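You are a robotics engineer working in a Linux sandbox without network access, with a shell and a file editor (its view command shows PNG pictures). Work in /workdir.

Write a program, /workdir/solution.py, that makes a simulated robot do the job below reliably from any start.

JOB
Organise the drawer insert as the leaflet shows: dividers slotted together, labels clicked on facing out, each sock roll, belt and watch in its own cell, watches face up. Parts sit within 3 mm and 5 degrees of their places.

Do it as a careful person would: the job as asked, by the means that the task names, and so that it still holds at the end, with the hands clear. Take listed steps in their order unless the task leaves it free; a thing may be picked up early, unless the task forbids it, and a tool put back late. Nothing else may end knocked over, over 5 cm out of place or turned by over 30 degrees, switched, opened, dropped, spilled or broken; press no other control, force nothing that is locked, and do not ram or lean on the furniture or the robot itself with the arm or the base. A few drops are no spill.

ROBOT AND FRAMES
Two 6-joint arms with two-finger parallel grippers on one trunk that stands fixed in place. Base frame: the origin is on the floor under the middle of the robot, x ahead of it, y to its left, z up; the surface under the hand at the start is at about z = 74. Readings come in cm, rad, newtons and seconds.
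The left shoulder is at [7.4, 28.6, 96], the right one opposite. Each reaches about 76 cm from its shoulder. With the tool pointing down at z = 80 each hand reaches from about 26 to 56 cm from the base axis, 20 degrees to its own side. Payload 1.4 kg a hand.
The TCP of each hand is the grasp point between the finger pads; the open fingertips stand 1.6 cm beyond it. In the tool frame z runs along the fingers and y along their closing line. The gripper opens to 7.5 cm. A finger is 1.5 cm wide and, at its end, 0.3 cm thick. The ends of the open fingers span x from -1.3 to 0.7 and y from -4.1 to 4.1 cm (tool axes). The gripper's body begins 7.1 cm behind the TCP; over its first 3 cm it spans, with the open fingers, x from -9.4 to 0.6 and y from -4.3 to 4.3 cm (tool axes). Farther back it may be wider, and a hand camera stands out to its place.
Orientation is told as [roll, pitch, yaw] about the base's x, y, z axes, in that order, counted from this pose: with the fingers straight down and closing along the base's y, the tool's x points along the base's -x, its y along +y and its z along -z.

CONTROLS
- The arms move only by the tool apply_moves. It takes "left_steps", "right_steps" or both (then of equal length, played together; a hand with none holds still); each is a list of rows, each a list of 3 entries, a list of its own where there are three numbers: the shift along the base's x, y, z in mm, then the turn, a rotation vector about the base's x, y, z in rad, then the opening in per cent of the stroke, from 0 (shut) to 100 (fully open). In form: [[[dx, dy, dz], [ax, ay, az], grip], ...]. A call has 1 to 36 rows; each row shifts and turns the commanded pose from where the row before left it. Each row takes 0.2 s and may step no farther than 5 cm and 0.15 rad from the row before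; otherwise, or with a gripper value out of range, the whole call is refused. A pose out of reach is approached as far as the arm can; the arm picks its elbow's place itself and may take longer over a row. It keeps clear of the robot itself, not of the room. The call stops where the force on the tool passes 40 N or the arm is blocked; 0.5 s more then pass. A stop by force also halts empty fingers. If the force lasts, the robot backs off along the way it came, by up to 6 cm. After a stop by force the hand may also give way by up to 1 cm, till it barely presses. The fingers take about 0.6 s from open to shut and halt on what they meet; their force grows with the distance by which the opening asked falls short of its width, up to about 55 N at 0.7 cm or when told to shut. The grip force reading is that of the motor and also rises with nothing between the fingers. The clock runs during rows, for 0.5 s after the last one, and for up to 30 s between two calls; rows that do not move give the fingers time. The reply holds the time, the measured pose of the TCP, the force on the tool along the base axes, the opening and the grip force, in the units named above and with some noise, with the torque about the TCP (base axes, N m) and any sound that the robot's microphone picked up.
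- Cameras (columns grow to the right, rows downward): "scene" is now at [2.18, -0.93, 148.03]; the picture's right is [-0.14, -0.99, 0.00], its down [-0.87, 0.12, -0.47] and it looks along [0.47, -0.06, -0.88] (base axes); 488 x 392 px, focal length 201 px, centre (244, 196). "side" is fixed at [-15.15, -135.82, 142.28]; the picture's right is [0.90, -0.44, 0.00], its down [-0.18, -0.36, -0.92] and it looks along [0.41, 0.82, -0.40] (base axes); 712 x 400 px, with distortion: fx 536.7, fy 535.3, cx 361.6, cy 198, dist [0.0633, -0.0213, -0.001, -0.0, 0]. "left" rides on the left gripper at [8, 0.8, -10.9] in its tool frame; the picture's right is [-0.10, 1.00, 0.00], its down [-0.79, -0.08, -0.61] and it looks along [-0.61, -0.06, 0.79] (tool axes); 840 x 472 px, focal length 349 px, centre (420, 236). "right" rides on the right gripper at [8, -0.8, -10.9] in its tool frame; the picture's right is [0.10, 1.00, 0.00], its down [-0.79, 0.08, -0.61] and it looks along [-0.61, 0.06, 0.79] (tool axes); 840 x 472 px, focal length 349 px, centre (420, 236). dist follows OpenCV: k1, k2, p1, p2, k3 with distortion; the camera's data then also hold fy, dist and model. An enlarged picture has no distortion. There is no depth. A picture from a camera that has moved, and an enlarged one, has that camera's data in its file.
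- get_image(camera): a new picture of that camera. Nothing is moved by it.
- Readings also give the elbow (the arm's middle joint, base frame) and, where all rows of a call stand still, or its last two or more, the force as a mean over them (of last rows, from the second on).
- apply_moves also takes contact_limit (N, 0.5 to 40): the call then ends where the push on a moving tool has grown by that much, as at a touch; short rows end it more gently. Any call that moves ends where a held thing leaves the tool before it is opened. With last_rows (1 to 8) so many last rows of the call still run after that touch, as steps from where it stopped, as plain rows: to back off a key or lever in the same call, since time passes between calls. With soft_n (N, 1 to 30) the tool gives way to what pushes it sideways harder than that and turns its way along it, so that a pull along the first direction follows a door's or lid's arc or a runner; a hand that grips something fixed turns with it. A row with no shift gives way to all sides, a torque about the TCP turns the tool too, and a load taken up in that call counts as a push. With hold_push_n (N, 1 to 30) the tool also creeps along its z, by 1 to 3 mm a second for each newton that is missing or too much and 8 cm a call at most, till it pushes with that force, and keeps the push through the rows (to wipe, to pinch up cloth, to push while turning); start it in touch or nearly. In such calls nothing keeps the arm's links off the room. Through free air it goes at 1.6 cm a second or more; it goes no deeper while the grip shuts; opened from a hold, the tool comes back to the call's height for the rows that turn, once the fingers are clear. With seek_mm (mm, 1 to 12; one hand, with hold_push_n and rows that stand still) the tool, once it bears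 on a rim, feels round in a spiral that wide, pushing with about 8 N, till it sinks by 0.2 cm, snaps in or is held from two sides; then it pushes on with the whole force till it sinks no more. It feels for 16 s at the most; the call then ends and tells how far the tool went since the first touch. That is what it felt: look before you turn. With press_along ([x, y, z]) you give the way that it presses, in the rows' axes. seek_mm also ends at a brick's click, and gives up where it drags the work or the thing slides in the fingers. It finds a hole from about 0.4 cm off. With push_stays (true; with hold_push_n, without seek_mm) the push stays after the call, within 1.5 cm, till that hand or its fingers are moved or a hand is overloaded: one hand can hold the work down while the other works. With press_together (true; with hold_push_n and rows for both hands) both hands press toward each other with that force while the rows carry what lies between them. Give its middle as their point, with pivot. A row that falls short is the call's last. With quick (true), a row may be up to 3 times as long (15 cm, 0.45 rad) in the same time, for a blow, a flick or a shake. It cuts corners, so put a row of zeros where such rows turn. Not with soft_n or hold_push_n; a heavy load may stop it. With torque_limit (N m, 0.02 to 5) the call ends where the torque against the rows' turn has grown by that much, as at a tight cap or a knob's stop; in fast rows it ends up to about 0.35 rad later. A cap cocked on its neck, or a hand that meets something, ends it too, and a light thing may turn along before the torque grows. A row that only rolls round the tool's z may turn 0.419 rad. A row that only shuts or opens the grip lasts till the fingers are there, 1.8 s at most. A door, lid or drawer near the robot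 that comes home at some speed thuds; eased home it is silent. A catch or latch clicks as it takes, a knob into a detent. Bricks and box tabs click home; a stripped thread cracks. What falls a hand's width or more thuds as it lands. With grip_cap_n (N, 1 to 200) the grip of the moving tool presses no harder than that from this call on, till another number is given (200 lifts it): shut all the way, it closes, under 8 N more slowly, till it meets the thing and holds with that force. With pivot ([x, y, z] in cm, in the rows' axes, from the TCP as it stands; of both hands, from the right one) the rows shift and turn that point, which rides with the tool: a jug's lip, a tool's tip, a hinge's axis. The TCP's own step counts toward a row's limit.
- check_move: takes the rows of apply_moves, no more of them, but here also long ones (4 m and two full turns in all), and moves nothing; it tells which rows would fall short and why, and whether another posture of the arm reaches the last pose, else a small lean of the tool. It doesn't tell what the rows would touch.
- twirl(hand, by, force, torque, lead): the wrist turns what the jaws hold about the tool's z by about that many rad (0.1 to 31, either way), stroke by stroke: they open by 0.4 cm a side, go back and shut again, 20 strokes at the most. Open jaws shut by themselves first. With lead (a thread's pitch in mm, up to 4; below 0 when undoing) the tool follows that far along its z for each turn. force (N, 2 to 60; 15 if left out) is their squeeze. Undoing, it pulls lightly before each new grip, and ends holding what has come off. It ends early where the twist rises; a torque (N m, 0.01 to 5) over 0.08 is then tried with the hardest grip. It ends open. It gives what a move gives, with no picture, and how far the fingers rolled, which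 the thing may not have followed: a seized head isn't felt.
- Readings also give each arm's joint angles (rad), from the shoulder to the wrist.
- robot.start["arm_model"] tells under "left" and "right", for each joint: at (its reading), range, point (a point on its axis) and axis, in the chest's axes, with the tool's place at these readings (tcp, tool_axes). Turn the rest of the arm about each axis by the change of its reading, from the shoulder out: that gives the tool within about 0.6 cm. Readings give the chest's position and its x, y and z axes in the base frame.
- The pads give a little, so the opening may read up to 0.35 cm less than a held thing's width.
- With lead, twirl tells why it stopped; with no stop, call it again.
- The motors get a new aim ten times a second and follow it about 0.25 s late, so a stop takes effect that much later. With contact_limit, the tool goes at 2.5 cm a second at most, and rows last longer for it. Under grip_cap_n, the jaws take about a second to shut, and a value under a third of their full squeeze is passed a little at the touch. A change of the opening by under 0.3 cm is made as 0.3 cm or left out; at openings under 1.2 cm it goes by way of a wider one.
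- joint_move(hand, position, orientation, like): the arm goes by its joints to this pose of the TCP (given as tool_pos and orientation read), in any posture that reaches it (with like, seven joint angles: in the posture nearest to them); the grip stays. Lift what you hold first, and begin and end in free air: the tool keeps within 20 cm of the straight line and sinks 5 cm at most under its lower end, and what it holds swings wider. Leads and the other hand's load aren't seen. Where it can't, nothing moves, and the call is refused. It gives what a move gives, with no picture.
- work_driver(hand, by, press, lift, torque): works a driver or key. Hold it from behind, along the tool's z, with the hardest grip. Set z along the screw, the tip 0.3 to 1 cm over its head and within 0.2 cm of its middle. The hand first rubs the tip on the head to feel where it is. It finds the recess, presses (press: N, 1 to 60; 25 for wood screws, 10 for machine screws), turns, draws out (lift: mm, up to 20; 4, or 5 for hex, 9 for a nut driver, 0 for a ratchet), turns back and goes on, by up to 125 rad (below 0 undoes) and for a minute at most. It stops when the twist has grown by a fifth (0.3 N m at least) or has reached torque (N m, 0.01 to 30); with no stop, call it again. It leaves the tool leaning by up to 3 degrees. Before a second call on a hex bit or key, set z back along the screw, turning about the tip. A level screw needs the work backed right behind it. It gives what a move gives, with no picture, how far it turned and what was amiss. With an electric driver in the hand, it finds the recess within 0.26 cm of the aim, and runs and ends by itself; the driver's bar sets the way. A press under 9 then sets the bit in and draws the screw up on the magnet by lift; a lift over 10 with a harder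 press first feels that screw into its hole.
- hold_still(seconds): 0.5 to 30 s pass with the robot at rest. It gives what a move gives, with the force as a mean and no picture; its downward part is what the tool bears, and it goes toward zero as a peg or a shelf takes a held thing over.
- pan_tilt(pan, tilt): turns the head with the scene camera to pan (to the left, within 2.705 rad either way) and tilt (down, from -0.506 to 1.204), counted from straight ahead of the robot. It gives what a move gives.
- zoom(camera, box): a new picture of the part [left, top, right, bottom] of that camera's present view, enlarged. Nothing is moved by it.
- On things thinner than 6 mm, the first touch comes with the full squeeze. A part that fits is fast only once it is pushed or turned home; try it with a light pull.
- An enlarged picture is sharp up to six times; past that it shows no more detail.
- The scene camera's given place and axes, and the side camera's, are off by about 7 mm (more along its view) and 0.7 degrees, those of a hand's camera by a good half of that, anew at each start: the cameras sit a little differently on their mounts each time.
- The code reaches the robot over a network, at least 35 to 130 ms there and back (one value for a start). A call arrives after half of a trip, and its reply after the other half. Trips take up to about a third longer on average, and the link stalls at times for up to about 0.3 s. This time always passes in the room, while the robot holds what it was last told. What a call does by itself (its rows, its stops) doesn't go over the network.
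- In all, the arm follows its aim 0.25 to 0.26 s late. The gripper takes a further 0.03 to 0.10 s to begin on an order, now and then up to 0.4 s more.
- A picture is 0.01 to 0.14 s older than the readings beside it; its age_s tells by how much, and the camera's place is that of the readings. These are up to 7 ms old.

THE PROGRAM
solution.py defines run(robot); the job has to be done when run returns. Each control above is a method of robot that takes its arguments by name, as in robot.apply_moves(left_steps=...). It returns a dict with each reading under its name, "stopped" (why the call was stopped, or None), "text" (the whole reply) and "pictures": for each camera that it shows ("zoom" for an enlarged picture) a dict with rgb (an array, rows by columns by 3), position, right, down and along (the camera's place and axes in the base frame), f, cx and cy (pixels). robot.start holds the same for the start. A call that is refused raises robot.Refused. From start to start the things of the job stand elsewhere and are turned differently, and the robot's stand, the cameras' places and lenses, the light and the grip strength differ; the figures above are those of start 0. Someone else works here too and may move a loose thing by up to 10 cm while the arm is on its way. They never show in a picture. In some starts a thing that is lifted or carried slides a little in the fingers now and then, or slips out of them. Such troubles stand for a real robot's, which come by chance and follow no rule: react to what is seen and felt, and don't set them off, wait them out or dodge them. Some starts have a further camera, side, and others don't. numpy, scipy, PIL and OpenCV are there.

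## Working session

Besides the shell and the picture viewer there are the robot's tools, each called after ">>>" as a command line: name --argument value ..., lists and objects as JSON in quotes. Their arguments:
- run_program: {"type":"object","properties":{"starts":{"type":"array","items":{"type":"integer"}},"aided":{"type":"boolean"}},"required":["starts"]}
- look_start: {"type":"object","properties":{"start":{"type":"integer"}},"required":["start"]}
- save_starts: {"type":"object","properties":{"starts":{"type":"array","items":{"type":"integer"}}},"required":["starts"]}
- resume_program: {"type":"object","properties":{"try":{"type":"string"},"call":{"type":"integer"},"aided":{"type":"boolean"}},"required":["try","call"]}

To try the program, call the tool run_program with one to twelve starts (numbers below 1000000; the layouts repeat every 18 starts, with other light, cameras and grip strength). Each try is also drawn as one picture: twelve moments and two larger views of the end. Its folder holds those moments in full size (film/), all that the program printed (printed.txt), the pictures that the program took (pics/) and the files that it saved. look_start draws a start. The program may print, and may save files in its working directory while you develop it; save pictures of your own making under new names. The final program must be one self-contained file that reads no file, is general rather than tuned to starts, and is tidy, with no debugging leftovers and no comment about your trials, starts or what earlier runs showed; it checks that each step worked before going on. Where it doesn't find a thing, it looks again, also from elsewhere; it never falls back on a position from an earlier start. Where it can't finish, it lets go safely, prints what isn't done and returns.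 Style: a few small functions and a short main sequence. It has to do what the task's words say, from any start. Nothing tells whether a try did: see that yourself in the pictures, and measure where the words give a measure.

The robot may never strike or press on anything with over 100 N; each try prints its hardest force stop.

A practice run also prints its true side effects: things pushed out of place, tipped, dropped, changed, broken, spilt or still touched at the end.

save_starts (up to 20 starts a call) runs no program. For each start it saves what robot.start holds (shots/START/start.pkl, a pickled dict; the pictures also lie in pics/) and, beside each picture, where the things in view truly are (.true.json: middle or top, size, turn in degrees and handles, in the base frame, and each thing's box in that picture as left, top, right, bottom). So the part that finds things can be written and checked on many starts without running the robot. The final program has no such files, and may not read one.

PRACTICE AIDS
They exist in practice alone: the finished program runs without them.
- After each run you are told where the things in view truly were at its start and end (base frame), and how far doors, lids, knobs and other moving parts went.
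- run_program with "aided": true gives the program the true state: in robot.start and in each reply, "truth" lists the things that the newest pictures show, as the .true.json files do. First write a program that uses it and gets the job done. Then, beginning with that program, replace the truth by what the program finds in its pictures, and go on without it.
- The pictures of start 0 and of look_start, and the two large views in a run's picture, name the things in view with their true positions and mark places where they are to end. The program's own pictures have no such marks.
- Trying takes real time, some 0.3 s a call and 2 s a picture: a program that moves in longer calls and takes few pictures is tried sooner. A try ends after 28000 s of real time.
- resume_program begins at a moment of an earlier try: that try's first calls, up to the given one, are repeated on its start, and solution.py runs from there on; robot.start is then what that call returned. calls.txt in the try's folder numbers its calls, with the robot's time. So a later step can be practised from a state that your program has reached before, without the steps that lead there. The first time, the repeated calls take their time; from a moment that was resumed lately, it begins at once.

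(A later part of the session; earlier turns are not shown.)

```bash
cd /workdir && cat src/c_vision2.py src/d_arm.py
```

```text
# ---------------------------------------------------------------- finding things by their colours

Fit = namedtuple('Fit', 'merit share T')


def tones(colour):
    """Log brightness, log red over green and log blue over green."""
    return np.log(np.add(colour, 12.0)) @ np.array([[1, 3, 0], [1, -3, -3], [1, 0, 3]]) / 3


def mesh(xs, ys):
    return np.stack(np.meshgrid(xs, ys), -1).reshape(-1, 2).astype(float)


def balance(view, things):
    """Gives a view its tones, in a light set by mat and table, and what it would show if bare."""
    uv = mesh(*[np.arange(0, n, 4) for n in view.size])
    depth, colour, index = cast(view, things, uv)
    paint = np.exp(colour) - 12
    plain = np.min([norm(paint - c) for c in (MAT, WOOD)], 0) < 1
    image = view.image + 0.014 * (view.image - 185).clip(0) ** 2      # undoes the highlights' fading
    gain = np.median(paint[plain] / (sample(image, uv[plain]) + 1), 0) if plain.sum() > 30 else 1
    view.tones = tones(np.minimum(image * gain, 330)).astype(np.float32)
    paint[norm(paint - DUSK) < 1] *= 2.5                              # an empty cell's floor is lighter
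    level = (view.T[2, 3] - TABLE_Z) / np.maximum(-view.ray(uv)[:, 2], 0.05)
    known = np.c_[tones(paint), np.minimum(depth, level)]
    view.known = known.reshape(-1, (view.size[0] + 3) // 4, 4).astype(np.float32)
    return view


def unlike(found, expected, shading):
    """How badly tones go with the expected ones, whose brightness is only known so well."""
    miss = found - expected
    return np.minimum((miss[..., 0] / shading) ** 2 + (miss[..., 1:] ** 2).sum(-1)
                      / (0.09 + 0.2 * norm(expected[..., 1:])) ** 2, 9)


def ground(xy, rim=0.2):
    """The height of what a thing stands on at these places."""
    x, y = np.moveaxis(np.asarray(xy)[..., :2], -1, 0)
    return np.where((abs(x) < 12) & (abs(y) < 15), FLOOR_Z,
                    np.where((abs(x - 2) < 17 + rim) & (abs(y) < 44 + rim), 0, TABLE_Z))


def likeness(view, shape, R, spots):
    """How much more a view looks like this shape than bare at each spot, and how much it sees of it."""
    middle = np.median(spots, 0)
    thing = Thing(shape, frame(R, middle))
    outline = view.pixel(apply(thing.T, shape.corners))
    low, high = outline.min(0), outline.max(0)
    if not view.shows(outline).any() or norm(high - low) > view.size[0]:
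        return np.zeros((2, len(spots)))
    uv = mesh(*np.linspace(1.15 * low - 0.15 * high, 1.15 * high - 0.15 * low, 19).T)
    depth, colour, index = cast(view, [thing], uv, cover=False)
    inside = index == 0
    depth[~inside] = np.median(depth[inside])
    points = view.T[:3, 3] + view.ray(uv) * depth[:, None] - middle
    expected = tones(np.exp(colour[inside]) - 12)
    uv, depth = view.pixel(spots[:, None] + points), depth + ((spots - middle) @ view.T[:3, 2])[:, None]
    found, known = sample(view.tones, uv), sample(view.known, uv / 4)
    bare = np.minimum(unlike(found, known[..., :3] - (0.15, 0, 0), 0.45), 5)
    for colour in (MAT, WOOD):
        bare = np.minimum(bare, unlike(found, tones(colour) - (0.15, 0, 0), 0.45) + 2)
    seen = (depth < known[..., 3] + 0.5) & view.shows(uv, 0)
    shading = np.where(points[inside, 2] > shape.high[:, 2].max() - 0.9, 0.22, 0.55)
    own = (bare[:, inside] - unlike(found[:, inside], expected, shading)) * seen[:, inside]
    spill = (bare[:, ~inside] - unlike(found[:, ~inside], np.median(expected, 0), 0.4)).clip(0)
    return np.array([own.sum(1) - 0.7 * (spill * seen[:, ~inside]).sum(1),
                     seen[:, inside].sum(1)]) / inside.sum()


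@functools.lru_cache(None)
def skin(shape):
    """Points spread evenly over a shape's outside, from its middle, with their normals and colours."""
    rows = []
    for corners, colour in shape.solids:
        hull = ConvexHull(corners)
        a, b, c = corners[hull.simplices].transpose(1, 0, 2)
        areas = np.cumsum(norm(np.cross(b - a, c - a)) / 2)
        k = np.searchsorted(areas, np.arange(0.15, areas[-1], 0.3))
        points = (RNG.dirichlet((1, 1, 1), len(k)).T[..., None] * (a[k], b[k], c[k])).sum(0)
        rows.append(np.c_[points, hull.equations[k, :3], np.tile(colour, (len(k), 1))])
    rows = np.vstack(rows)
    rows = rows[Thing(shape).distance(rows[:, :3] + 0.005 * rows[:, 3:6]) > 0]
    return rows[:, :3] - Thing(shape).middle(), rows[:, 3:6], rows[:, 6:]


def resemblance(views, shape, R, middles):
    """For a shape in each of these poses: how unlike it the views are, how unlike bare, and its area."""
    points, normals, colours = skin(shape)
    points, normals = points @ R.transpose(0, 2, 1) + middles[:, None], normals @ R.transpose(0, 2, 1)
    expected = tones(colours * (0.58 + 0.42 * np.maximum(normals[..., 2:], -0.3)))
    shading, sums = np.where(normals[..., 2] > 0.7, 0.35, 0.7), 0
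    for view in views:
        sight = view.T[:3, 3] - points
        weight = (normals * sight).sum(-1) / norm(sight)
        k = np.nonzero(weight > 0.1)
        uv = view.pixel(points[k])
        found, known = sample(view.tones, uv), sample(view.known, np.round(uv / 4))
        weight = weight[k] * (-sight[k] @ view.T[:3, 2] < known[:, 3] + 0.3) * view.shows(uv, 0)
        bare = np.minimum(unlike(found, known[:, :3], np.where(found[:, 0] < known[:, 0], 1.1, 0.4)), 5)
        for colour in (MAT, WOOD):
            bare = np.minimum(bare, unlike(found, tones(colour) - (0.15, 0, 0), 0.45) + 2)
        terms = unlike(found, expected[k], shading[k]), np.where(known[:, 0] > 2.5, bare, 2.5), 1
        sums += np.array([np.bincount(k[0], weight * term, len(R)) for term in terms])
    return sums / 85 / len(views)


def relief(things, point):
    """A function that tells how high these things stand at places around a point."""
    view = View({'f': 2000, 'cx': 70, 'cy': 70, 'rgb': np.zeros((140, 140, 3))}, frame(DOWN, (*point[:2], 300)))
    depth = cast(view, things, mesh(range(140), range(140)))[0]
    heights = np.maximum(300 - depth, TABLE_Z).reshape(140, 140).astype(np.float32)
    return lambda xy: sample(heights, view.pixel(np.insert(xy, 2, 4, axis=-1)).round())


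def colour_fit(views, thing):
    """How unlike a thing the views are where it lies, and how much less unlike than bare."""
    own, bare, area = resemblance(views, thing.shape, thing.T[None, :3, :3], thing.middle()[None])[:, 0]
    return (own + 0.05) / (area + 0.01), bare - own


def polish(views, shape, T, others, reach):
    """An item's pose as its edges fit from this far off, with a merit and the share of edges found."""
    leans = abs(T[2, :3]).max() < 0.997
    trial, free = Thing(shape, T), 0.15 + leans
    if reach:
        match(views, [trial], others, spread([reach, reach, 0.3 * free], [8 * free, 8 * free, 14]), trial.middle())
    share = fit(views, [trial], others, spread([0.2, 0.2, 0.2 * free], [5 * free, 5 * free, 5]), trial.middle())[0]
    misfit, gain = colour_fit(views, trial)
    share -= 0.5 * max(0, abs(clearance([trial], others)) - 0.2) + 0.2 * max(0, misfit - 4)
    return Fit(share + 0.07 * gain - 0.06 * leans - 0.03 * (trial.T[2, 2] < 0.9), share, trial.T)


def fit_item(views, shape, sides, point, others):
    """The best pose of an item near a point, where it lies flat or leaning on any of these sides."""
    fits, centred, heights = [], shift(*-Thing(shape).middle()), relief(others, point)

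    def resting(R, xy):
        body = skin(shape)[0] @ R.transpose(0, 2, 1)
        return R, np.c_[xy, (heights(xy[:, None] + 0.88 * body[..., :2]) - body[..., 2]).max(1)]

    def poses(X):
        tilt, yaw = [Rotation.from_rotvec(X[:, 2:] * k) for k in ((lean, lean, 0), (0, 0, 1.6))]
        return resting((tilt * yaw).as_matrix() @ side, point[:2] + 1.5 * X[:, :2])

    def score(X):
        R, middles = poses(X)
        own, bare, _ = resemblance(views, shape, R, middles)
        return bare - own - 0.1 * middles[:, 2] - 0.02 * norm(X[:, :2]) ** 2

    def consider(turns, middles, reaches):
        fits.extend(polish(views, shape, frame(R, middle) @ centred, others, reach)
                    for R, middle in zip(turns, middles) for reach in reaches)
        return max(fits, key=lambda f: f.merit)

    for lean, side in itertools.product((0, 0.35), sides):
        T = consider(*poses(anneal(score, 5, 140)[None]), (0, 0.4, 0.4)).T @ inv(centred)
    consider([T[:3, :3] @ ry(k * 90 * DEG) for k in range(4)], [T[:3, 3]] * 4, (0, 0.3))
    return consider(*resting(np.array([rz(k * 30 * DEG) for k in range(6)]), np.tile(T[:2, 3], (6, 1))), (0.7,))


def item_poses(views, name, xy, turns):
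    """The likeness of an item at these places, which lie close together, in its best turn; and that."""
    spots = np.c_[xy, ground(xy)]
    yaws = np.arange(1 if 'belt' in name else turns) * np.pi / turns
    sums = np.array([sum(likeness(view, ITEMS[name][0], rz(yaw), spots) for view in views) for yaw in yaws])
    scores = (sums[:, 0] - 0.3) / (sums[:, 1] + 0.15)
    return scores.max(0), yaws[scores.argmax(0)]


def refine_item(views, name, xy, reach):
    """The best pose of an item within reach of a place, and its likeness."""
    for radius, turns in ((reach, 6), (reach / 3, 18)):
        spots = xy + mesh(*[np.linspace(-radius, radius, 7)] * 2)
        scores, yaws = item_poses(views, name, spots, turns)
        best = scores.argmax()
        xy = spots[best]
    return frame(rz(yaws[best]), np.r_[xy, ground(xy)]), scores[best]


def mottled(views, T):
    """Whether a sock's top is flecked; that tells the grey one from the white one in any light."""
    points = apply(T, np.insert(mesh(np.linspace(-1.3, 1.3, 33), np.linspace(-1.6, 1.6, 41)), 2, 4.7, axis=1))
    flecks = []
    for view in views:
        uv = view.pixel(points)
        if (view.shows(uv) & (sample(view.known, uv / 4)[:, 3] > apply(inv(view.T), points)[:, 2])).all():
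            fine, coarse = [cv2.GaussianBlur(sample(view.tones, uv).reshape(41, 33, 3), (0, 0), s) for s in (1, 2.5)]
            flecks.append((fine - coarse)[4:-4, 4:-4, 0].std())
    return np.median(flecks or [0]) > 0.008


def find_items(views, names, xy):
    """Poses and likenesses of the named items among these places, no two in one place."""
    tiles = np.unique(xy // 11, axis=0, return_inverse=True)[1].ravel()
    scores, spots = np.full(len(xy), -9.0), []
    for name, k in itertools.product(names, np.unique(tiles)):
        scores[tiles == k] = np.maximum(scores[tiles == k], item_poses(views, name, xy[tiles == k], 1)[0])
    for _ in range(len(names) + 2):
        spots.append(xy[scores.argmax()])
        scores[norm(xy - spots[-1]) < 4.4] = -9
    near = mesh(*[(-0.6, 0, 0.6)] * 2)
    table = np.array([[item_poses(views, name, p + near, 2)[0].max() for p in spots] for name in names])
    poses = {}
    for i, k in np.argwhere((table > table.max(0) - 2) & (table > -2) | (table == table.max(1)[:, None])):
        poses[i, k], table[i, k] = refine_item(views, names[i], spots[k], 0.9)
        if names[i] == ('white sock' if mottled(views, poses[i, k]) else 'grey sock'):
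            table[i, k] -= 2.5
    chosen = zip(*linear_sum_assignment(table, maximize=True))
    log('ITEM TABLE', names, '\n', table.round(1), '\n', np.array(spots).round().T)
    return {names[i]: (poses[i, k], table[i, k]) for i, k in chosen if (i, k) in poses}


def label_blobs(view, name):
    """The patches of a label's colour that may be it: each one's area, place and pixels."""
    a, b, glare = view.tones[..., 1], view.tones[..., 2], view.image[..., 0] > 240
    mask = {'pink label': (a + b > 0.25) & (a > 0.12) & (a < 1.0) & (b < 0.55) & (b > -0.03),
            'green label': (a + b < -0.3) & (a < -0.04) & (b < 0.3 * a),
            'yellow label': (b + 1.2 * a.clip(0.02, 0.15) + 0.18 * glare < -0.27)
            & (b < -1.5 * a) & (a > -0.08)}[name]
    mask = cv2.medianBlur(mask.astype(np.uint8), 3)
    _, index, stats, _ = cv2.connectedComponentsWithStats(cv2.dilate(mask, np.ones((3, 3))))
    blobs = []
    for k in 1 + np.argsort(-stats[1:, cv2.CC_STAT_AREA])[:8]:
        uv = np.argwhere((index == k) & (mask > 0))[:, ::-1]
        depth = np.median(sample(view.known, uv / 4)[:, 3]) - 1
        blobs.append((len(uv) * (depth / view.f) ** 2, view.T[:3, 3] + depth * view.ray(uv.mean(0)), uv))
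    return [blob for blob in blobs if 1.2 < blob[0] < 28]


def label_signs(view, name, point):
    """A map of what speaks for a label near a point: 1 on it, -1 off it, 0 where glare hides which."""
    near = 4 * view.f / norm(point - view.T[:3, 3])
    own = np.zeros(view.burnt.shape, bool)
    for *_, uv in label_blobs(view, name):
        own[uv[:, 1], uv[:, 0]] = norm(uv.mean(0) - view.pixel(point)) < near

    def joined(more):
        index = cv2.connectedComponents(cv2.dilate(np.uint8(own | more), np.ones((5, 5))))[1]
        return (own | more) & np.isin(index, np.unique(index[own]))

    burnt = (view.burnt > 0) & (view.image[..., 2] > (0 if 'yellow' in name else 230))
    mat = cv2.erode(np.uint8(norm(view.known[..., :3] - tones(MAT)) < 0.01), np.ones((3, 3)))
    mat = np.kron(mat, np.ones((4, 4)))[:len(own), :own.shape[1]] > 0
    own = joined(burnt & mat)
    return own * np.float32(1) + joined(burnt) - 1


def agreement(view, signs, thing, others):
    """How well a label's visible part, but not its white text field, covers the signs for it; up to 1."""
    outline = view.pixel(apply(thing.T, thing.shape.corners)).clip(0, view.size)
    uv = mesh(*[np.arange(low, high + 1, 2) for low, high in zip(outline.min(0), outline.max(0))])
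    _, colour, index = cast(view, [thing] + others, uv)
    weight = (index == 0) * np.where(np.ptp(colour, axis=1) < 0.15, -1, 4)
    return sample(signs, uv) @ weight / max((signs > 0).sum(), weight.sum() / 2)


def fit_label(views, name, point, others, likely):
    """The pose of the label near a point, how well it fits these views and how much better than others."""
    shape, ways = LABELS[name][0], rounded(1, 1, 2, 24)
    seen = {view: label_signs(view, name, point) for view in views}
    views = [view for view in views if seen[view].max() > 0]
    if len(views) < 2:
        return None, 0.0, 0.0
    corners = shape.corners[ConvexHull(shape.corners).vertices]
    inner, outer = [np.array([(np.argwhere(seen[view] >= sign)[:, ::-1] @ ways.T).max(0) + 0.5
                              for view in views]) for sign in (1, 0)]

    def misses(x, T):
        points = apply(nudge(T, x), corners)
        far = np.array([(view.pixel(points) @ ways.T).max(0) for view in views])
        over = 0.1 * (far - inner) + 0.9 * np.minimum(far - inner, 0) + 0.5 * (far - outer).clip(0)
        return np.r_[over.ravel(), 30 * np.minimum(points[:, 2] - ground(points, -0.3), 0)]

    guesses = []
    for R in Rotation.create_group('O').as_matrix():
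        best = least_squares(misses, np.zeros(6), loss='soft_l1', max_nfev=25, args=[frame(R, point)])
        T = nudge(frame(R, point), best.x)
        if all(norm(gap(T, other)[3:]) > 0.3 for _, other in guesses):
            guesses.append((best.cost, T))
    guesses, results = [T for _, T in sorted(guesses, key=lambda g: g[0])[:6]], []
    for T, afar in itertools.product(guesses + [likely] * (likely is not None), (False, True)):
        label = Thing(shape, T)
        if afar:
            match(views, [label], others, spread(0.2, 8), label.middle())
        share = fit(views, [label], others, spread(0.1, 3), label.middle())[0]
        covered = np.mean([agreement(view, seen[view], label, others) for view in views])
        afloat = max(0, abs(clearance([label], others)) - 0.1)
        results.append((share + covered - afloat - 0.04 * afar + 0.15 * (T is likely), share, label.T))
    score, share, T = max(results, key=lambda r: r[0])
    log('   fit_label', round(score, 2))
    return T, share, score - max([0] + [r[0] for r in results if norm(gap(r[2], T)[3:]) > 0.5])
# ---------------------------------------------------------------- the arms

DOWN = np.diag([-1.0, 1, -1])
UPPER_ARM, FOREARM, WRIST, HAND = 26.4, np.array([24.5, 0, 6]), 7.4, np.array([-4.4, 0, -16.63])
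JOINT_LOW = np.array([-2.4, -1.2, 0.58, -1.46, -1.45, -1.97])
JOINT_HIGH = np.array([2.4, 1.9, 2.9, 1.46, 1.45, 1.97])
TUCKED = np.array([0.1, 1.7, 1.1])       # shoulder, elbow and wrist that hold the hand high and near
STIFFNESS = np.array([80, 80, 80, 10, 10, 10])


def hand_pose(p, yaw=0.0, pitch=0.0, roll=0.0):
    """A pose of the hand; it points down at first, and a pitch leans it the way it faces."""
    return frame(rz(yaw) @ ry(-pitch) @ rx(roll) @ DOWN, p)


def chain(q):
    """The pose of the hand from the arm's foot, and a point on and the axis of each joint."""
    turned = rz(q[0])
    shoulder = 2 * turned[:, 0]
    elbow = shoulder + UPPER_ARM * (turned @ ry(q[1]))[:, 2]
    wrist = elbow + turned @ ry(q[1] + q[2] - np.pi / 2) @ FOREARM
    pitched = turned @ ry(q[1] + q[2] + q[3] - np.pi)
    knuckle = wrist - WRIST * pitched[:, 2]
    R = pitched @ rx(q[4]) @ rz(q[5])
    return (frame(R @ DOWN, knuckle + R @ HAND),
            np.array([0 * elbow, shoulder, elbow, wrist, knuckle, knuckle]),
            np.array([turned[:, 2], *[turned[:, 1]] * 3, pitched[:, 0], R[:, 2]]))


def angles_for(T):
    """The joint angles for a pose of the hand from the arm's foot; NaN where it is too far."""
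    R = T[:3, :3] @ DOWN
    knuckle = T[:3, 3] - R @ HAND
    turn = np.arctan2(knuckle[1], knuckle[0])
    M = rz(-turn) @ R
    pitch = np.arctan2(M[0, 2], M[2, 2])
    r = np.hypot(*knuckle[:2]) - 2 + WRIST * np.sin(pitch)
    z = knuckle[2] + WRIST * np.cos(pitch)
    length = np.hypot(FOREARM[0], FOREARM[2])
    cos = (r * r + z * z - UPPER_ARM ** 2 - length ** 2) / (2 * UPPER_ARM * length)
    bend = np.arccos(cos) if abs(cos) <= 1 else np.nan
    shoulder = np.arctan2(r, z) - np.arctan2(length * np.sin(bend), UPPER_ARM + length * cos)
    elbow = bend + np.arctan2(FOREARM[2], FOREARM[0])
    return np.array([turn, shoulder, elbow, np.pi + pitch - shoulder - elbow,
                     -np.arcsin(np.clip(M[1, 2], -1, 1)), np.arctan2(M[1, 0], M[1, 1])])


def weight_torques(T, points, axes):
    """About what each joint bears of the arm's own weight (N m)."""
    middles = np.vstack([(points[:-1] + points[1:]) / 2, apply(T, [-3.5, 0, -9])])
    masses = np.triu(np.tile([0, 1.4, 1.0, 0.4, 0.4, 0.9], (6, 1)))
    lever = masses @ middles - masses.sum(1)[:, None] * points
    return 0.098 * (lever[:, 0] * axes[:, 1] - lever[:, 1] * axes[:, 0])


USUAL = np.array([0, 0.5, 1.4, np.pi - 1.9, 0, 0])
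USUAL_HAND = chain(USUAL)[0]


class Calibration:
    """Learns, picture by picture, where a hand and its camera truly are for the angles read."""
    SIGMA = np.r_[np.array([1, 1, 1, 4, 3, 4]) * DEG,    # zero of each joint
                  [1.0] * 3, [1.5 * DEG] * 3,            # foot of the arm
                  [0.1] * 3, [0.45 * DEG] * 3,           # length of the hand, turn of its camera
                  np.array([0, .1, .1, .5, .5, .5]) * DEG + 1e-6,    # sag under weight
                  [0.12 * DEG] * 6,                      # play, by the way a joint last moved
                  [0.4] * 3, 0.15]                       # trim of the readings, and its limit
    NOISE = spread(0.03, 0.08)

    def __init__(self, foot, mount):
        self.foot, self.mount = foot, mount
        self.x, self.cov, self.sightings = np.zeros(34), np.eye(34), []

    def offset(self, q, play, p):
        """The true angles less those read, which are trimmed to place the hand well in a usual posture."""
        T, points, axes = chain(q)
        trim = 0.85 * (USUAL_HAND - chain(USUAL + p[:6])[0])[:3, 3] + p[30:33]
        turns = np.linalg.solve(np.c_[np.cross(axes, T[:3, 3] - points), axes].T, np.r_[trim, 0, 0, 0])
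        turns /= max(1, abs(turns).max() / 0.13 / np.exp(p[33]))
        return p[:6] + p[18:24] * weight_torques(T, points, axes) + p[24:30] * play + turns

    def hand(self, q, play, x=None):
        p = self.SIGMA * (self.x if x is None else x)
        return nudge(self.foot, p[6:12]) @ chain(q + self.offset(q, play, p))[0] @ shift(*p[12:15])

    def angles(self, T, play=0.0, rounds=4):
        p = self.SIGMA * self.x
        q = true = angles_for(inv(nudge(self.foot, p[6:12])) @ T @ shift(*-p[12:15]))
        for _ in range(0 if np.isnan(true).any() else rounds):
            q = true - self.offset(q, play, p)
        return q

    def camera(self, q, play, x=None):
        x = self.x if x is None else x
        turn = nudge(np.eye(4), np.r_[0, 0, 0, (self.SIGMA * x)[15:18]])
        return self.hand(q, play, x) @ turn @ self.mount

    def rates(self, q, play):
        T = self.camera(q, play)
        return np.array([gap(T, self.camera(q, play, self.x + d)) for d in np.eye(34) / 50]).T * 50

    def doubt(self, rates):
        return np.linalg.cholesky(rates @ self.cov @ rates.T + 4 * self.NOISE @ self.NOISE.T)

    def learn(self, q, play, rates, camera, info):
        info = np.linalg.solve(np.eye(6) + info @ self.NOISE @ self.NOISE.T, info)
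        self.sightings = [s for s in self.sightings if abs(s[0] - q).max() > 0.03][-80:]
        self.sightings.append((q, play, rates, camera, info))
        self.solve()

    def solve(self):
        """Fits the sightings, giving most weight to those near the last one."""
        for stage in range(3):
            total, pull = np.eye(34), -self.x
            for q, play, rates, camera, info in self.sightings:
                miss = gap(self.camera(q, play), camera)
                weight = info / (1 + (miss @ info @ miss / 25 if stage else 0))
                weight /= 1 + (norm(q - self.sightings[-1][0]) / 0.6) ** 2
                total, pull = total + rates.T @ weight @ rates, pull + rates.T @ weight @ miss
            self.cov = np.linalg.inv(total)
            self.x = self.x + self.cov @ pull

    def renew(self):
        """Fits all sightings afresh, about what has been learnt so far."""
        self.sightings = [(q, play, self.rates(q, play), *rest) for q, play, _, *rest in self.sightings]
        self.solve()


def read_pose(reading, side):
    """The pose of a hand in the robot's base frame, as its motors tell it."""
    R = Rotation.from_euler('xyz', reading[side + '_orientation']).as_matrix()
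    return frame(R @ DOWN, reading[side + '_tool_pos'])


FEET = {'left': shift(6, 30, 96), 'right': shift(6, -30, 96)}


def find_mount(pictures, mount, width):
    """Where a hand's camera truly sits on it, from the outline of the fingers in its pictures."""
    view = View(dict(pictures[0], rgb=np.mean([p['rgb'] for p in pictures], 0)), mount)
    *parts, body = hand_parts(np.eye(4), width)
    parts, view.cover = [Thing(BACKDROP)] + parts, [body]
    share, _ = search(view, parts, [], spread(0.5, 0.2), np.zeros(3), 0.9, 8)
    return inv(parts[0].T) @ view.T, share
```

```bash
cd /workdir && cat src/e_motion.py src/f_bench.py
```

```text
# ---------------------------------------------------------------- moving an arm

def clearances(parts, obstacles, cap):
    """The least distance of each obstacle from these things, up to cap."""
    points = np.vstack([apply(t.T, t.shape.points) for t in parts])
    low, high, least = points.min(0) - cap, points.max(0) + cap, np.full(len(obstacles), float(cap))
    for k, obstacle in enumerate(obstacles):
        corners = apply(obstacle.T, obstacle.shape.corners)
        if (corners.min(0) < high).all() and (corners.max(0) > low).all():
            least[k] = obstacle.distance(points, cap).min()
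            edges = apply(obstacle.T, obstacle.shape.points)
            edges = edges[((edges > low) & (edges < high)).all(1)]
            if len(edges):
                least[k] = min(least[k], *[t.distance(edges, cap).min() for t in parts])
    return least


def clearance(parts, obstacles, cap=2.0):
    return clearances(parts, obstacles, cap).min()


def raised(hand, height):
    """A hand's pose moved up, square to its closing line."""
    up = np.array([0, 0, 1]) - hand[2, 1] * hand[:3, 1]
    return shift(*up * height / norm(up)) @ hand


def eased(count):
    return (1 - np.cos(np.pi * np.arange(1, count + 1) / count)) / 2


class Arm:
    """Brings a hand to true poses in the world, against the friction in the arm's joints."""

    def __init__(self, robot, side):
        self.robot, self.side = robot, side
        mount = inv(read_pose(robot.start, side)) @ camera_pose(robot.start['pictures'][side])
        self.calibration = Calibration(FEET[side], mount)
        self.q = self.aim = angles_for(inv(FEET[side]) @ read_pose(robot.start, side))
        self.play, self.bias = np.zeros(6), np.zeros(6)
        self.drag = np.array([0.25, 0.8, 0.45, 0.55, 0.55, 0.4]) * DEG
        self.opening, self.held, self.hold, self.span = 7.5, None, None, 0.0
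        self.heard, self.astray = '', False
        self.update(robot.start)

    def update(self, reply):
        q = angles_for(inv(FEET[self.side]) @ read_pose(reply, self.side))
        self.play = np.clip(self.play + (q - self.q) / (0.15 * DEG), -1, 1)
        self.q, self.reply, self.width = q, reply, reply[self.side + '_width']
        self.T = self.calibration.hand(q, self.play)
        if self.held:
            self.held.T = self.T @ self.hold
        if self.width < 0.4 * self.span or 'left the tool' in str(reply.get('stopped')):
            self.held = None

    def parts(self, T=None, width=None):
        """The hand and what it holds, at a pose."""
        T = self.T if T is None else T
        parts = hand_parts(T, self.width if width is None else width) + [Thing(WRIST_PARTS, T)]
        return parts + ([Thing(self.held.shape, T @ self.hold)] if self.held else [])

    def outline(self):
        """All of the arm that can hide something from another camera."""
        joints = apply(self.calibration.foot, chain(self.q)[1][1:5])
        cube = box(*[(-4.5, 4.5)] * 3)
        links = Shape([(np.vstack([a + cube, b + cube]), BLACK) for a, b in zip(joints, joints[1:])], 50)
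        return self.parts()[:4] + [Thing(links)]

    def room(self, T):
        """How far (rad) the joints would be from their limits at a pose; below 0: out of reach."""
        q = self.calibration.angles(T, rounds=1)
        return np.nan_to_num(np.minimum(q - JOINT_LOW, JOINT_HIGH - q).min(), nan=-1.0)

    def send(self, aims, **options):
        """Commands these joint angles, one row each or more where the step is long."""
        rows, poses = [], [chain(aim)[0] for aim in [self.aim] + list(aims)]
        for A, B in zip(poses, poses[1:]):
            step = gap(A, B)
            n = int(max(norm(step[:3]) / 4.5, norm(step[3:]) / 0.14)) + 1
            rows += [[list(step[:3] * 10 / n), list(step[3:] / n), self.opening / 0.075]] * n
        self.aim, held = aims[-1], self.held
        for k in range(0, len(rows), 36):
            self.update(self.robot.apply_moves(**{self.side + '_steps': rows[k:k + 36]}, **options))
            self.heard += str(self.reply.get('heard', ''))
            faults = [text for key, text in self.reply.items()
                      if text and (key == 'stopped' or 'out of reach' in key)]
            if faults or held is not self.held:
                self.aim, self.astray = self.q + self.bias, True
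                raise Trouble(f'the {self.side} arm stopped: {(faults + ["the grip is empty"])[0]}')

    def back_off(self, height=6.0):
        """Lifts the hand from what it may touch; after a stop, it also sets the commanded pose anew."""
        for rise in (height, height / 2):
            if self.room(raised(self.T, rise)) > 0:
                self.slide(raised(self.T, rise), 1.0, not self.astray)
                break
        if self.astray:
            self.aim, self.astray = np.clip(self.q + self.bias, JOINT_LOW, JOINT_HIGH), False
            T = FEET[self.side] @ chain(self.aim)[0]
            angles = Rotation.from_matrix(T[:3, :3] @ DOWN).as_euler('xyz')
            self.update(self.robot.joint_move(hand=self.side, position=list(T[:3, 3]), orientation=list(angles),
                                              like=self.reply[self.side + '_joint angles']))

    def follow(self, path, free=True):
        """Moves through these joint angles, each aimed beyond by what its friction will take."""
        before, at, lead, way, aims = self.q, self.q, self.aim - self.q, np.zeros(6), []
        for q in path:
            moves = abs(q - at) > 0.07 * DEG
            way, at = np.where(moves, np.sign(q - at), way), np.where(moves, q, at)
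            aims.append(at + np.where(way, self.bias + self.drag * way, lead))
        self.send(aims + aims[-1:])
        if free:
            short = np.clip(at - self.q, -0.6 * DEG, 0.6 * DEG) * abs(way)
            stuck = abs(self.q - before) < 0.04 * DEG
            self.bias = self.bias + np.where(stuck, 0.07 * DEG * way, 0.25 * short)
            self.drag = np.maximum(self.drag + 0.08 * short * way, 0.1 * DEG)

    def slide(self, T, step=1.0, free=True):
        """Moves the hand in a straight line."""
        x = gap(self.T, T)
        count = int(1.6 * max(norm(x[:3]), 25 * norm(x[3:])) / step) + 1
        poses = [nudge(self.T, s * x) for s in eased(count)]
        if min(self.room(pose) for pose in poses) < -0.04:
            raise Trouble(f'a pose is out of reach of the {self.side} arm')
        change = self.calibration.angles(T) - self.q
        play = np.where(abs(change) > 0.3 * DEG, np.sign(change), self.play)
        self.follow([self.calibration.angles(pose, play) for pose in poses], free)

    def settle(self, T, within=0.1, points=np.zeros((1, 3)), tries=8):
        """Slides to a pose and corrects till the given points of the hand are near their places."""
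        for _ in range(tries):
            miss = norm(apply(self.T, points) - apply(T, points)).max()
            if miss < within and norm(gap(self.T, T)[3:]) < 10 * DEG * within:
                break
            self.slide(T)

    def descend(self, T, within):
        """Settles at a pose a little lower down, unless the hand catches on something."""
        self.slide(T, 0.7, False)
        if self.T[2, 3] > T[2, 3] + 0.6:
            raise Trouble('the hand has caught on something')
        self.settle(T, within, tries=5)

    def urge(self, T):
        """Aims farther by as much as the hand has stayed short of a pose."""
        short = self.calibration.angles(T, self.play) - self.q
        self.send([self.aim + s * short for s in (0.5, 1, 1)])

    def bear(self, T, force, point):
        """Aims at a pose and so far beyond it that the arm's soft joints push with this force (N)."""
        q = self.calibration.angles(T)
        hand, points, axes = chain(q)
        X = hand @ inv(T)
        torques = np.cross(axes, apply(X, point) - points) @ X[:3, :3] @ force / 100
        goal = q + self.bias + torques / STIFFNESS + self.drag * np.tanh(torques / STIFFNESS / DEG)
        self.send([self.aim + s * (goal - self.aim) for s in (0.25, 0.5, 0.75, 1, 1)])

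    def relax(self):
        """Takes the strain off the joints where they stand."""
        self.bear(self.T, np.zeros(3), self.T[:3, 3])

    def swing(self, goal, obstacles, margin=1.5, tries=2):
        """Moves by the joints to these angles, in an arc high or near enough to clear the obstacles."""
        def room(q):
            return clearances(self.parts(self.calibration.hand(q, 0)), obstacles, margin)

        needed = np.minimum(room(self.q), room(goal))
        needed = np.minimum(needed - 0.15, 0.7 * needed)
        for rise, tuck in ((0, 0), (0.1, 0), (0.2, 0), (0.35, 0), (0.1, 0.4), (0.2, 0.7), (0.5, 0), (0, 1),
                           (0.35, 1)):
            s = eased(int(max(abs(goal - self.q).max(), 2 * rise + tuck) / 0.05) + 3)
            path, arc = self.q + np.outer(s, goal - self.q), 4 * s * (1 - s)
            path[:, 1:4] += tuck * arc[:, None] * (TUCKED - path[:, 1:4])
            path[:, 1] -= rise * np.sqrt(arc)
            if all((room(q) >= needed).all() for q in path):
                return self.follow(path)
        if tries == 1:
            raise Trouble(f'no free way for the {self.side} arm')
        self.back_off(4)
        self.swing(goal, obstacles, margin / 2, tries - 1)

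    def grip(self, opening, rows=3, **options):
        self.opening = float(np.clip(opening, 0, 7.5))
        self.send([self.aim] * rows, **options)

    def take(self, thing):
        self.held, self.hold = thing, inv(self.T) @ thing.T

    def let_go(self, extra=0.9):
        self.held = None
        self.grip(max(self.width, self.span) + extra)
        self.back_off()
# ---------------------------------------------------------------- the work place

def copies(things):
    return [Thing(t.shape, t.T) for t in things]


def shifted(view, X):
    """Moves a view, with the hand that it sees, by the transform X."""
    for part in [view] + view.cover:
        part.T = X @ part.T


class Bench:
    """What is known of the work place, and the ways to look at it."""

    def __init__(self, robot, dividers, labels, items):
        self.robot, self.dividers, self.labels, self.items = robot, dividers, labels, items
        self.left, self.right = self.arms = Arm(robot, 'left'), Arm(robot, 'right')
        self.parts = dividers + labels + items
        self.insert, self.rack = self.kit = [Thing(INSERT), Thing(RACK)]
        self.unseen, self.limits = [UNSEEN], []
        self.head = self.lookout = None

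    def things(self, *but):
        """Everything that is known to stand on the table."""
        but += tuple(arm.held for arm in self.arms)
        return [t for t in self.kit + self.parts + self.unseen if t.T is not None and t not in but]

    def scenery(self, *but):
        """What pictures should show: no part whose whereabouts are in doubt."""
        return self.things(*but, *[part for part in self.parts if not part.known]) + self.limits[:1]

    def other(self, arm):
        return self.left if arm is self.right else self.right

    def obstacles(self, arm):
        return self.things() + self.limits + [Thing(GUARD, self.other(arm).T)]

    def fits(self, arm, T, margin):
        """Whether a hand reaches a pose and has room there."""
        return arm.room(T) > 0.06 and clearance(arm.parts(T), self.obstacles(arm), margin) >= margin

    def travel(self, arm, T, margin=1.5):
        if arm.room(T) < -0.04:
            raise Trouble(f'a pose is out of reach of the {arm.side} arm')
        if arm is self.right:
            self.lookout = None
        arm.swing(arm.calibration.angles(T), self.obstacles(arm), margin)

    def park(self, arm):
        s = 1 if arm is self.left else -1
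        goal = angles_for(inv(FEET[arm.side]) @ hand_pose((13, 55 * s, 100), 70 * DEG * s))
        if arm is self.right:
            self.lookout = None
        if abs(goal - arm.q).max() > 0.1:
            arm.swing(goal, self.obstacles(arm) if self.limits else [])

    def make_way(self, arm, watch=False):
        """Takes the other arm aside; the right one can go where its camera watches the insert."""
        if arm is self.right or not watch:
            self.park(self.other(arm))
        elif not self.lookout:
            poses = (hand_pose((x, -37, 25), yaw * DEG, pitch * DEG)
                     for pitch in (42, 28) for yaw in (80, 68, 56) for x in (-4, 2, -8))
            pose = next((T for T in poses if self.right.room(T) > 0.1), None)
            if pose is None:
                return self.park(self.right)
            self.right.grip(0, 1)
            self.travel(self.right, pose)
            self.lookout = self.look(self.right)

    def picture(self, camera, T):
        """A new view from a camera that is thought to be at this pose, or at a function of its own."""
        picture = self.robot.get_image(camera=camera)['pictures'][camera]
        view = View(picture, T(camera_pose(picture)))
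        view.camera, view.picture = camera, picture
        return view

    def enlarged(self, view, point, breadth):
        """A new and sharper view of so many cm around a point of a view whose camera has not moved."""
        half = view.f * breadth / 2 / norm(point - view.T[:3, 3]) * view.size / view.size[0]
        half = np.clip(half, view.size / 12, view.size / 2.2)
        middle = np.clip(view.pixel(np.array(point, float)), half, view.size - half)
        zoom = self.robot.zoom(camera=view.camera, box=np.r_[middle - half, middle + half].tolist())
        zoom = zoom['pictures']['zoom']
        close = View(zoom, view.T @ inv(camera_pose(view.picture)) @ camera_pose(zoom))
        close.cover = view.cover + [t for arm in self.arms if arm.side != view.camera and self.limits
                                    for t in arm.outline()]
        return close

    def watch(self, point, breadth):
        """Views of a place from the head and, if it is on the lookout, from the right hand."""
        return [self.enlarged(view, point, breadth) for view in (self.head, self.lookout) if view]

    def find_kit(self):
        """Finds the insert and the rack with the head's camera, and from them the arms' feet."""
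        for tilt in (1.0, 0.9, 1.1):
            self.robot.pan_tilt(pan=0.05, tilt=tilt)
            view, kit = self.picture('scene', lambda T: shift(-42, 0, -74.8) @ T), copies(self.things(UNSEEN))
            search(view, kit, [], spread([7, 7, 0.7], [0.7, 0.7, 3]), np.zeros(3), 0.7, 8)
            shifted(view, inv(kit[0].T))
            views = [self.enlarged(view, (0, y, 0), 78) for y in (-30, 0, 30)]
            kit = copies(self.things(UNSEEN))
            share = fit(views, kit, [], spread(0.5, 0.5), np.zeros(3))[0]
            log('kit', share)
            if share > 0.62:
                break
        else:
            raise Trouble('the drawer insert was not found')
        shifted(view, inv(kit[0].T))
        told = camera_pose(view.picture)
        base = frame(rz(gap(told, view.T)[5]), view.T[:3, 3]) @ shift(*-told[:3, 3])
        self.head, self.limits = view, [Thing(PLATFORM, base), Thing(PLATFORM, base @ shift(1.3)), BEYOND]
        for arm in self.arms:
            arm.calibration.foot = base @ FEET[arm.side]
            arm.update(arm.reply)

    def on_insert(self, T):
        return (abs(apply(inv(self.insert.T), T[:3, 3])[:2]) < (13, 16)).all()

    def follow_insert(self):
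        """Measures the insert again; if it has been shifted, its places and contents go along."""
        riders = [t for t in self.things(self.rack, UNSEEN) if self.on_insert(t.T)]
        view, others = self.enlarged(self.head, self.insert.middle(), 56), self.scenery(*riders)
        centre, near, far = self.insert.T[:3, 3], copies(riders), copies(riders)
        share = fit([view], near, others, spread([0.15, 0.15, 0], [0, 0, 0.5]), centre)[0]
        if share < 0.5:
            better = search(view, far, others, spread([4, 4, 0], [0, 0, 10]), centre, 0.6)[0]
            share, near = (better, far) if better > share + 0.15 else (share, near)
        X = near[0].T @ inv(self.insert.T)
        log('  insert', round(share, 2), gap(np.eye(4), X)[[0, 1, 5]] * [1, 1, 57]); keep(None, 'insert', view, riders[1:])
        if share > 0.5 and norm(apply(X, INSERT.corners) - INSERT.corners).max() > 0.2:
            for thing in riders:
                thing.T = X @ thing.T
            for part in self.parts:
                part.place = X @ part.place
            return X
        return np.eye(4)

    def look(self, arm):
        """A view from a hand's camera, placed by the kit; it also refines the arm's calibration."""
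        calibration = arm.calibration
        view = self.picture(arm.side, lambda _: calibration.camera(arm.q, arm.play))
        view.cover, eye = hand_parts(view.T @ inv(calibration.mount), arm.width), view.T[:3, 3]
        rates = calibration.rates(arm.q, arm.play)
        doubt = calibration.doubt(rates)
        blur = norm(pixel_rates(view, apply(view.T, [[0, 0, 28]] * 2), np.eye(2), eye) @ doubt).max()
        marks = self.kit + [d for d in self.dividers if d.known and d is not arm.held]
        kit, others = copies(marks), self.scenery(*marks) + self.other(arm).outline() + arm.parts()[4:]
        view.share, info = fit([view], kit, others, 1.5 * doubt, eye) if blur < 4 else (0.0, None)
        if view.share < 0.5:
            far = copies(marks)
            share, far_info = search(view, far, others, doubt * max(1.3, 5 / blur), eye, 0.7)
            if share > max(0.55, view.share + 0.15):
                view.share, info, kit = share, far_info, far
        if view.share > 0.35:
            shifted(view, self.insert.T @ inv(kit[0].T))
            calibration.learn(arm.q, arm.play, rates, view.T, info)
            arm.update(arm.reply)
        return view

    def calibrate(self, arm):
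        """Shows the kit to a hand's camera in varied postures, the first of them well above it."""
        s = 1 if arm is self.left else -1
        stances = [((-2, 4 * s, 20), -25 * s, 15, 0), ((-6, 14 * s, 20), 15 * s, 5, 0),
                   ((0, 2 * s, 15), -70 * s, 25, 0), ((-4, 8 * s, 14), 30 * s, 20, 15 * s),
                   ((2, 22 * s, 14), -40 * s, 0, -10 * s), ((-9, -4 * s, 13), -95 * s, 20, 0),
                   ((0, 0, 13), 0, 30, 0), ((-4, 16 * s, 12), -80 * s, -10, 0),
                   ((6, -6 * s, 13), -35 * s, 20, 0)]
        calibration, pictures = arm.calibration, []
        for p, *turns in stances:
            poses = [hand_pose(p, *np.add(turns, (0, lean, 0)) * DEG) for lean in (0, 10, 20, 30)]
            for T in [T for T in poses if self.fits(arm, T, 3)][:1]:
                self.travel(arm, T, 3)
                pictures.append(self.look(arm).picture)
                calibration.renew()
        calibration.mount, share = find_mount(pictures, calibration.mount, arm.width)
        log('mount', arm.side, share, calibration.mount[:3, 3], len(calibration.sightings))
        if len(calibration.sightings) < 4 or share < 0.7:
            raise Trouble(f'the {arm.side} arm could not be calibrated')
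        calibration.renew()
        arm.update(arm.reply)

    def inspect(self, point, count=1, back=7.5):
        """Views of a point from the nearer hand's camera: a steep one first, then from other sides."""
        point = np.array(point, float)
        arm = min(self.arms, key=lambda a: norm(a.calibration.foot[:3, 3] - point) - 8 * (a is self.left))
        self.make_way(arm, self.lookout and point[1] > -5)
        if arm.opening < 7.5:
            arm.grip(7.5, 1)
        turns = itertools.product(range(-150, 151, 15), (-20, -10, 0, 10, 20, 32, 45), (0, -22, 22, -42, 42))
        poses = [hand_pose(point, *np.multiply(angles, DEG)) @ shift(z=-back) for angles in turns]
        poses = [T for T in poses if arm.room(T) > 0.12]
        eyes = np.array([(T @ arm.calibration.mount)[:3, 3] - point for T in poses]).reshape(-1, 3)
        eyes /= norm(eyes)[:, None]
        merit = eyes[:, 2] - [0.05 * abs(arm.calibration.angles(T, rounds=0) - arm.q).max() for T in poses]
        apart, views = np.full(len(poses), 0.6), []
        for _ in range(count):
            for k in np.argsort(-merit - 1.5 * apart):
                sight = point + np.outer(np.arange(3.5, back + 10, 0.3), eyes[k])
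                if (self.fits(arm, poses[k], 1.5)
                        and all(t.distance(sight).min() > 0.3 for t in self.kit + self.limits)):
                    self.travel(arm, poses[k])
                    views.append(self.look(arm))
                    apart = np.minimum(apart, norm(eyes - eyes[k]))
                    break
        return [self.balance(view) for view in views]

    def balance(self, view, *but):
        return balance(view, self.scenery(UNSEEN, *but))

    def from_above(self, *points):
        """The head's views of these places, with both arms out of its way."""
        for arm in self.arms:
            self.park(arm)
        return [self.balance(self.enlarged(self.head, point, 60)) for point in points]
```

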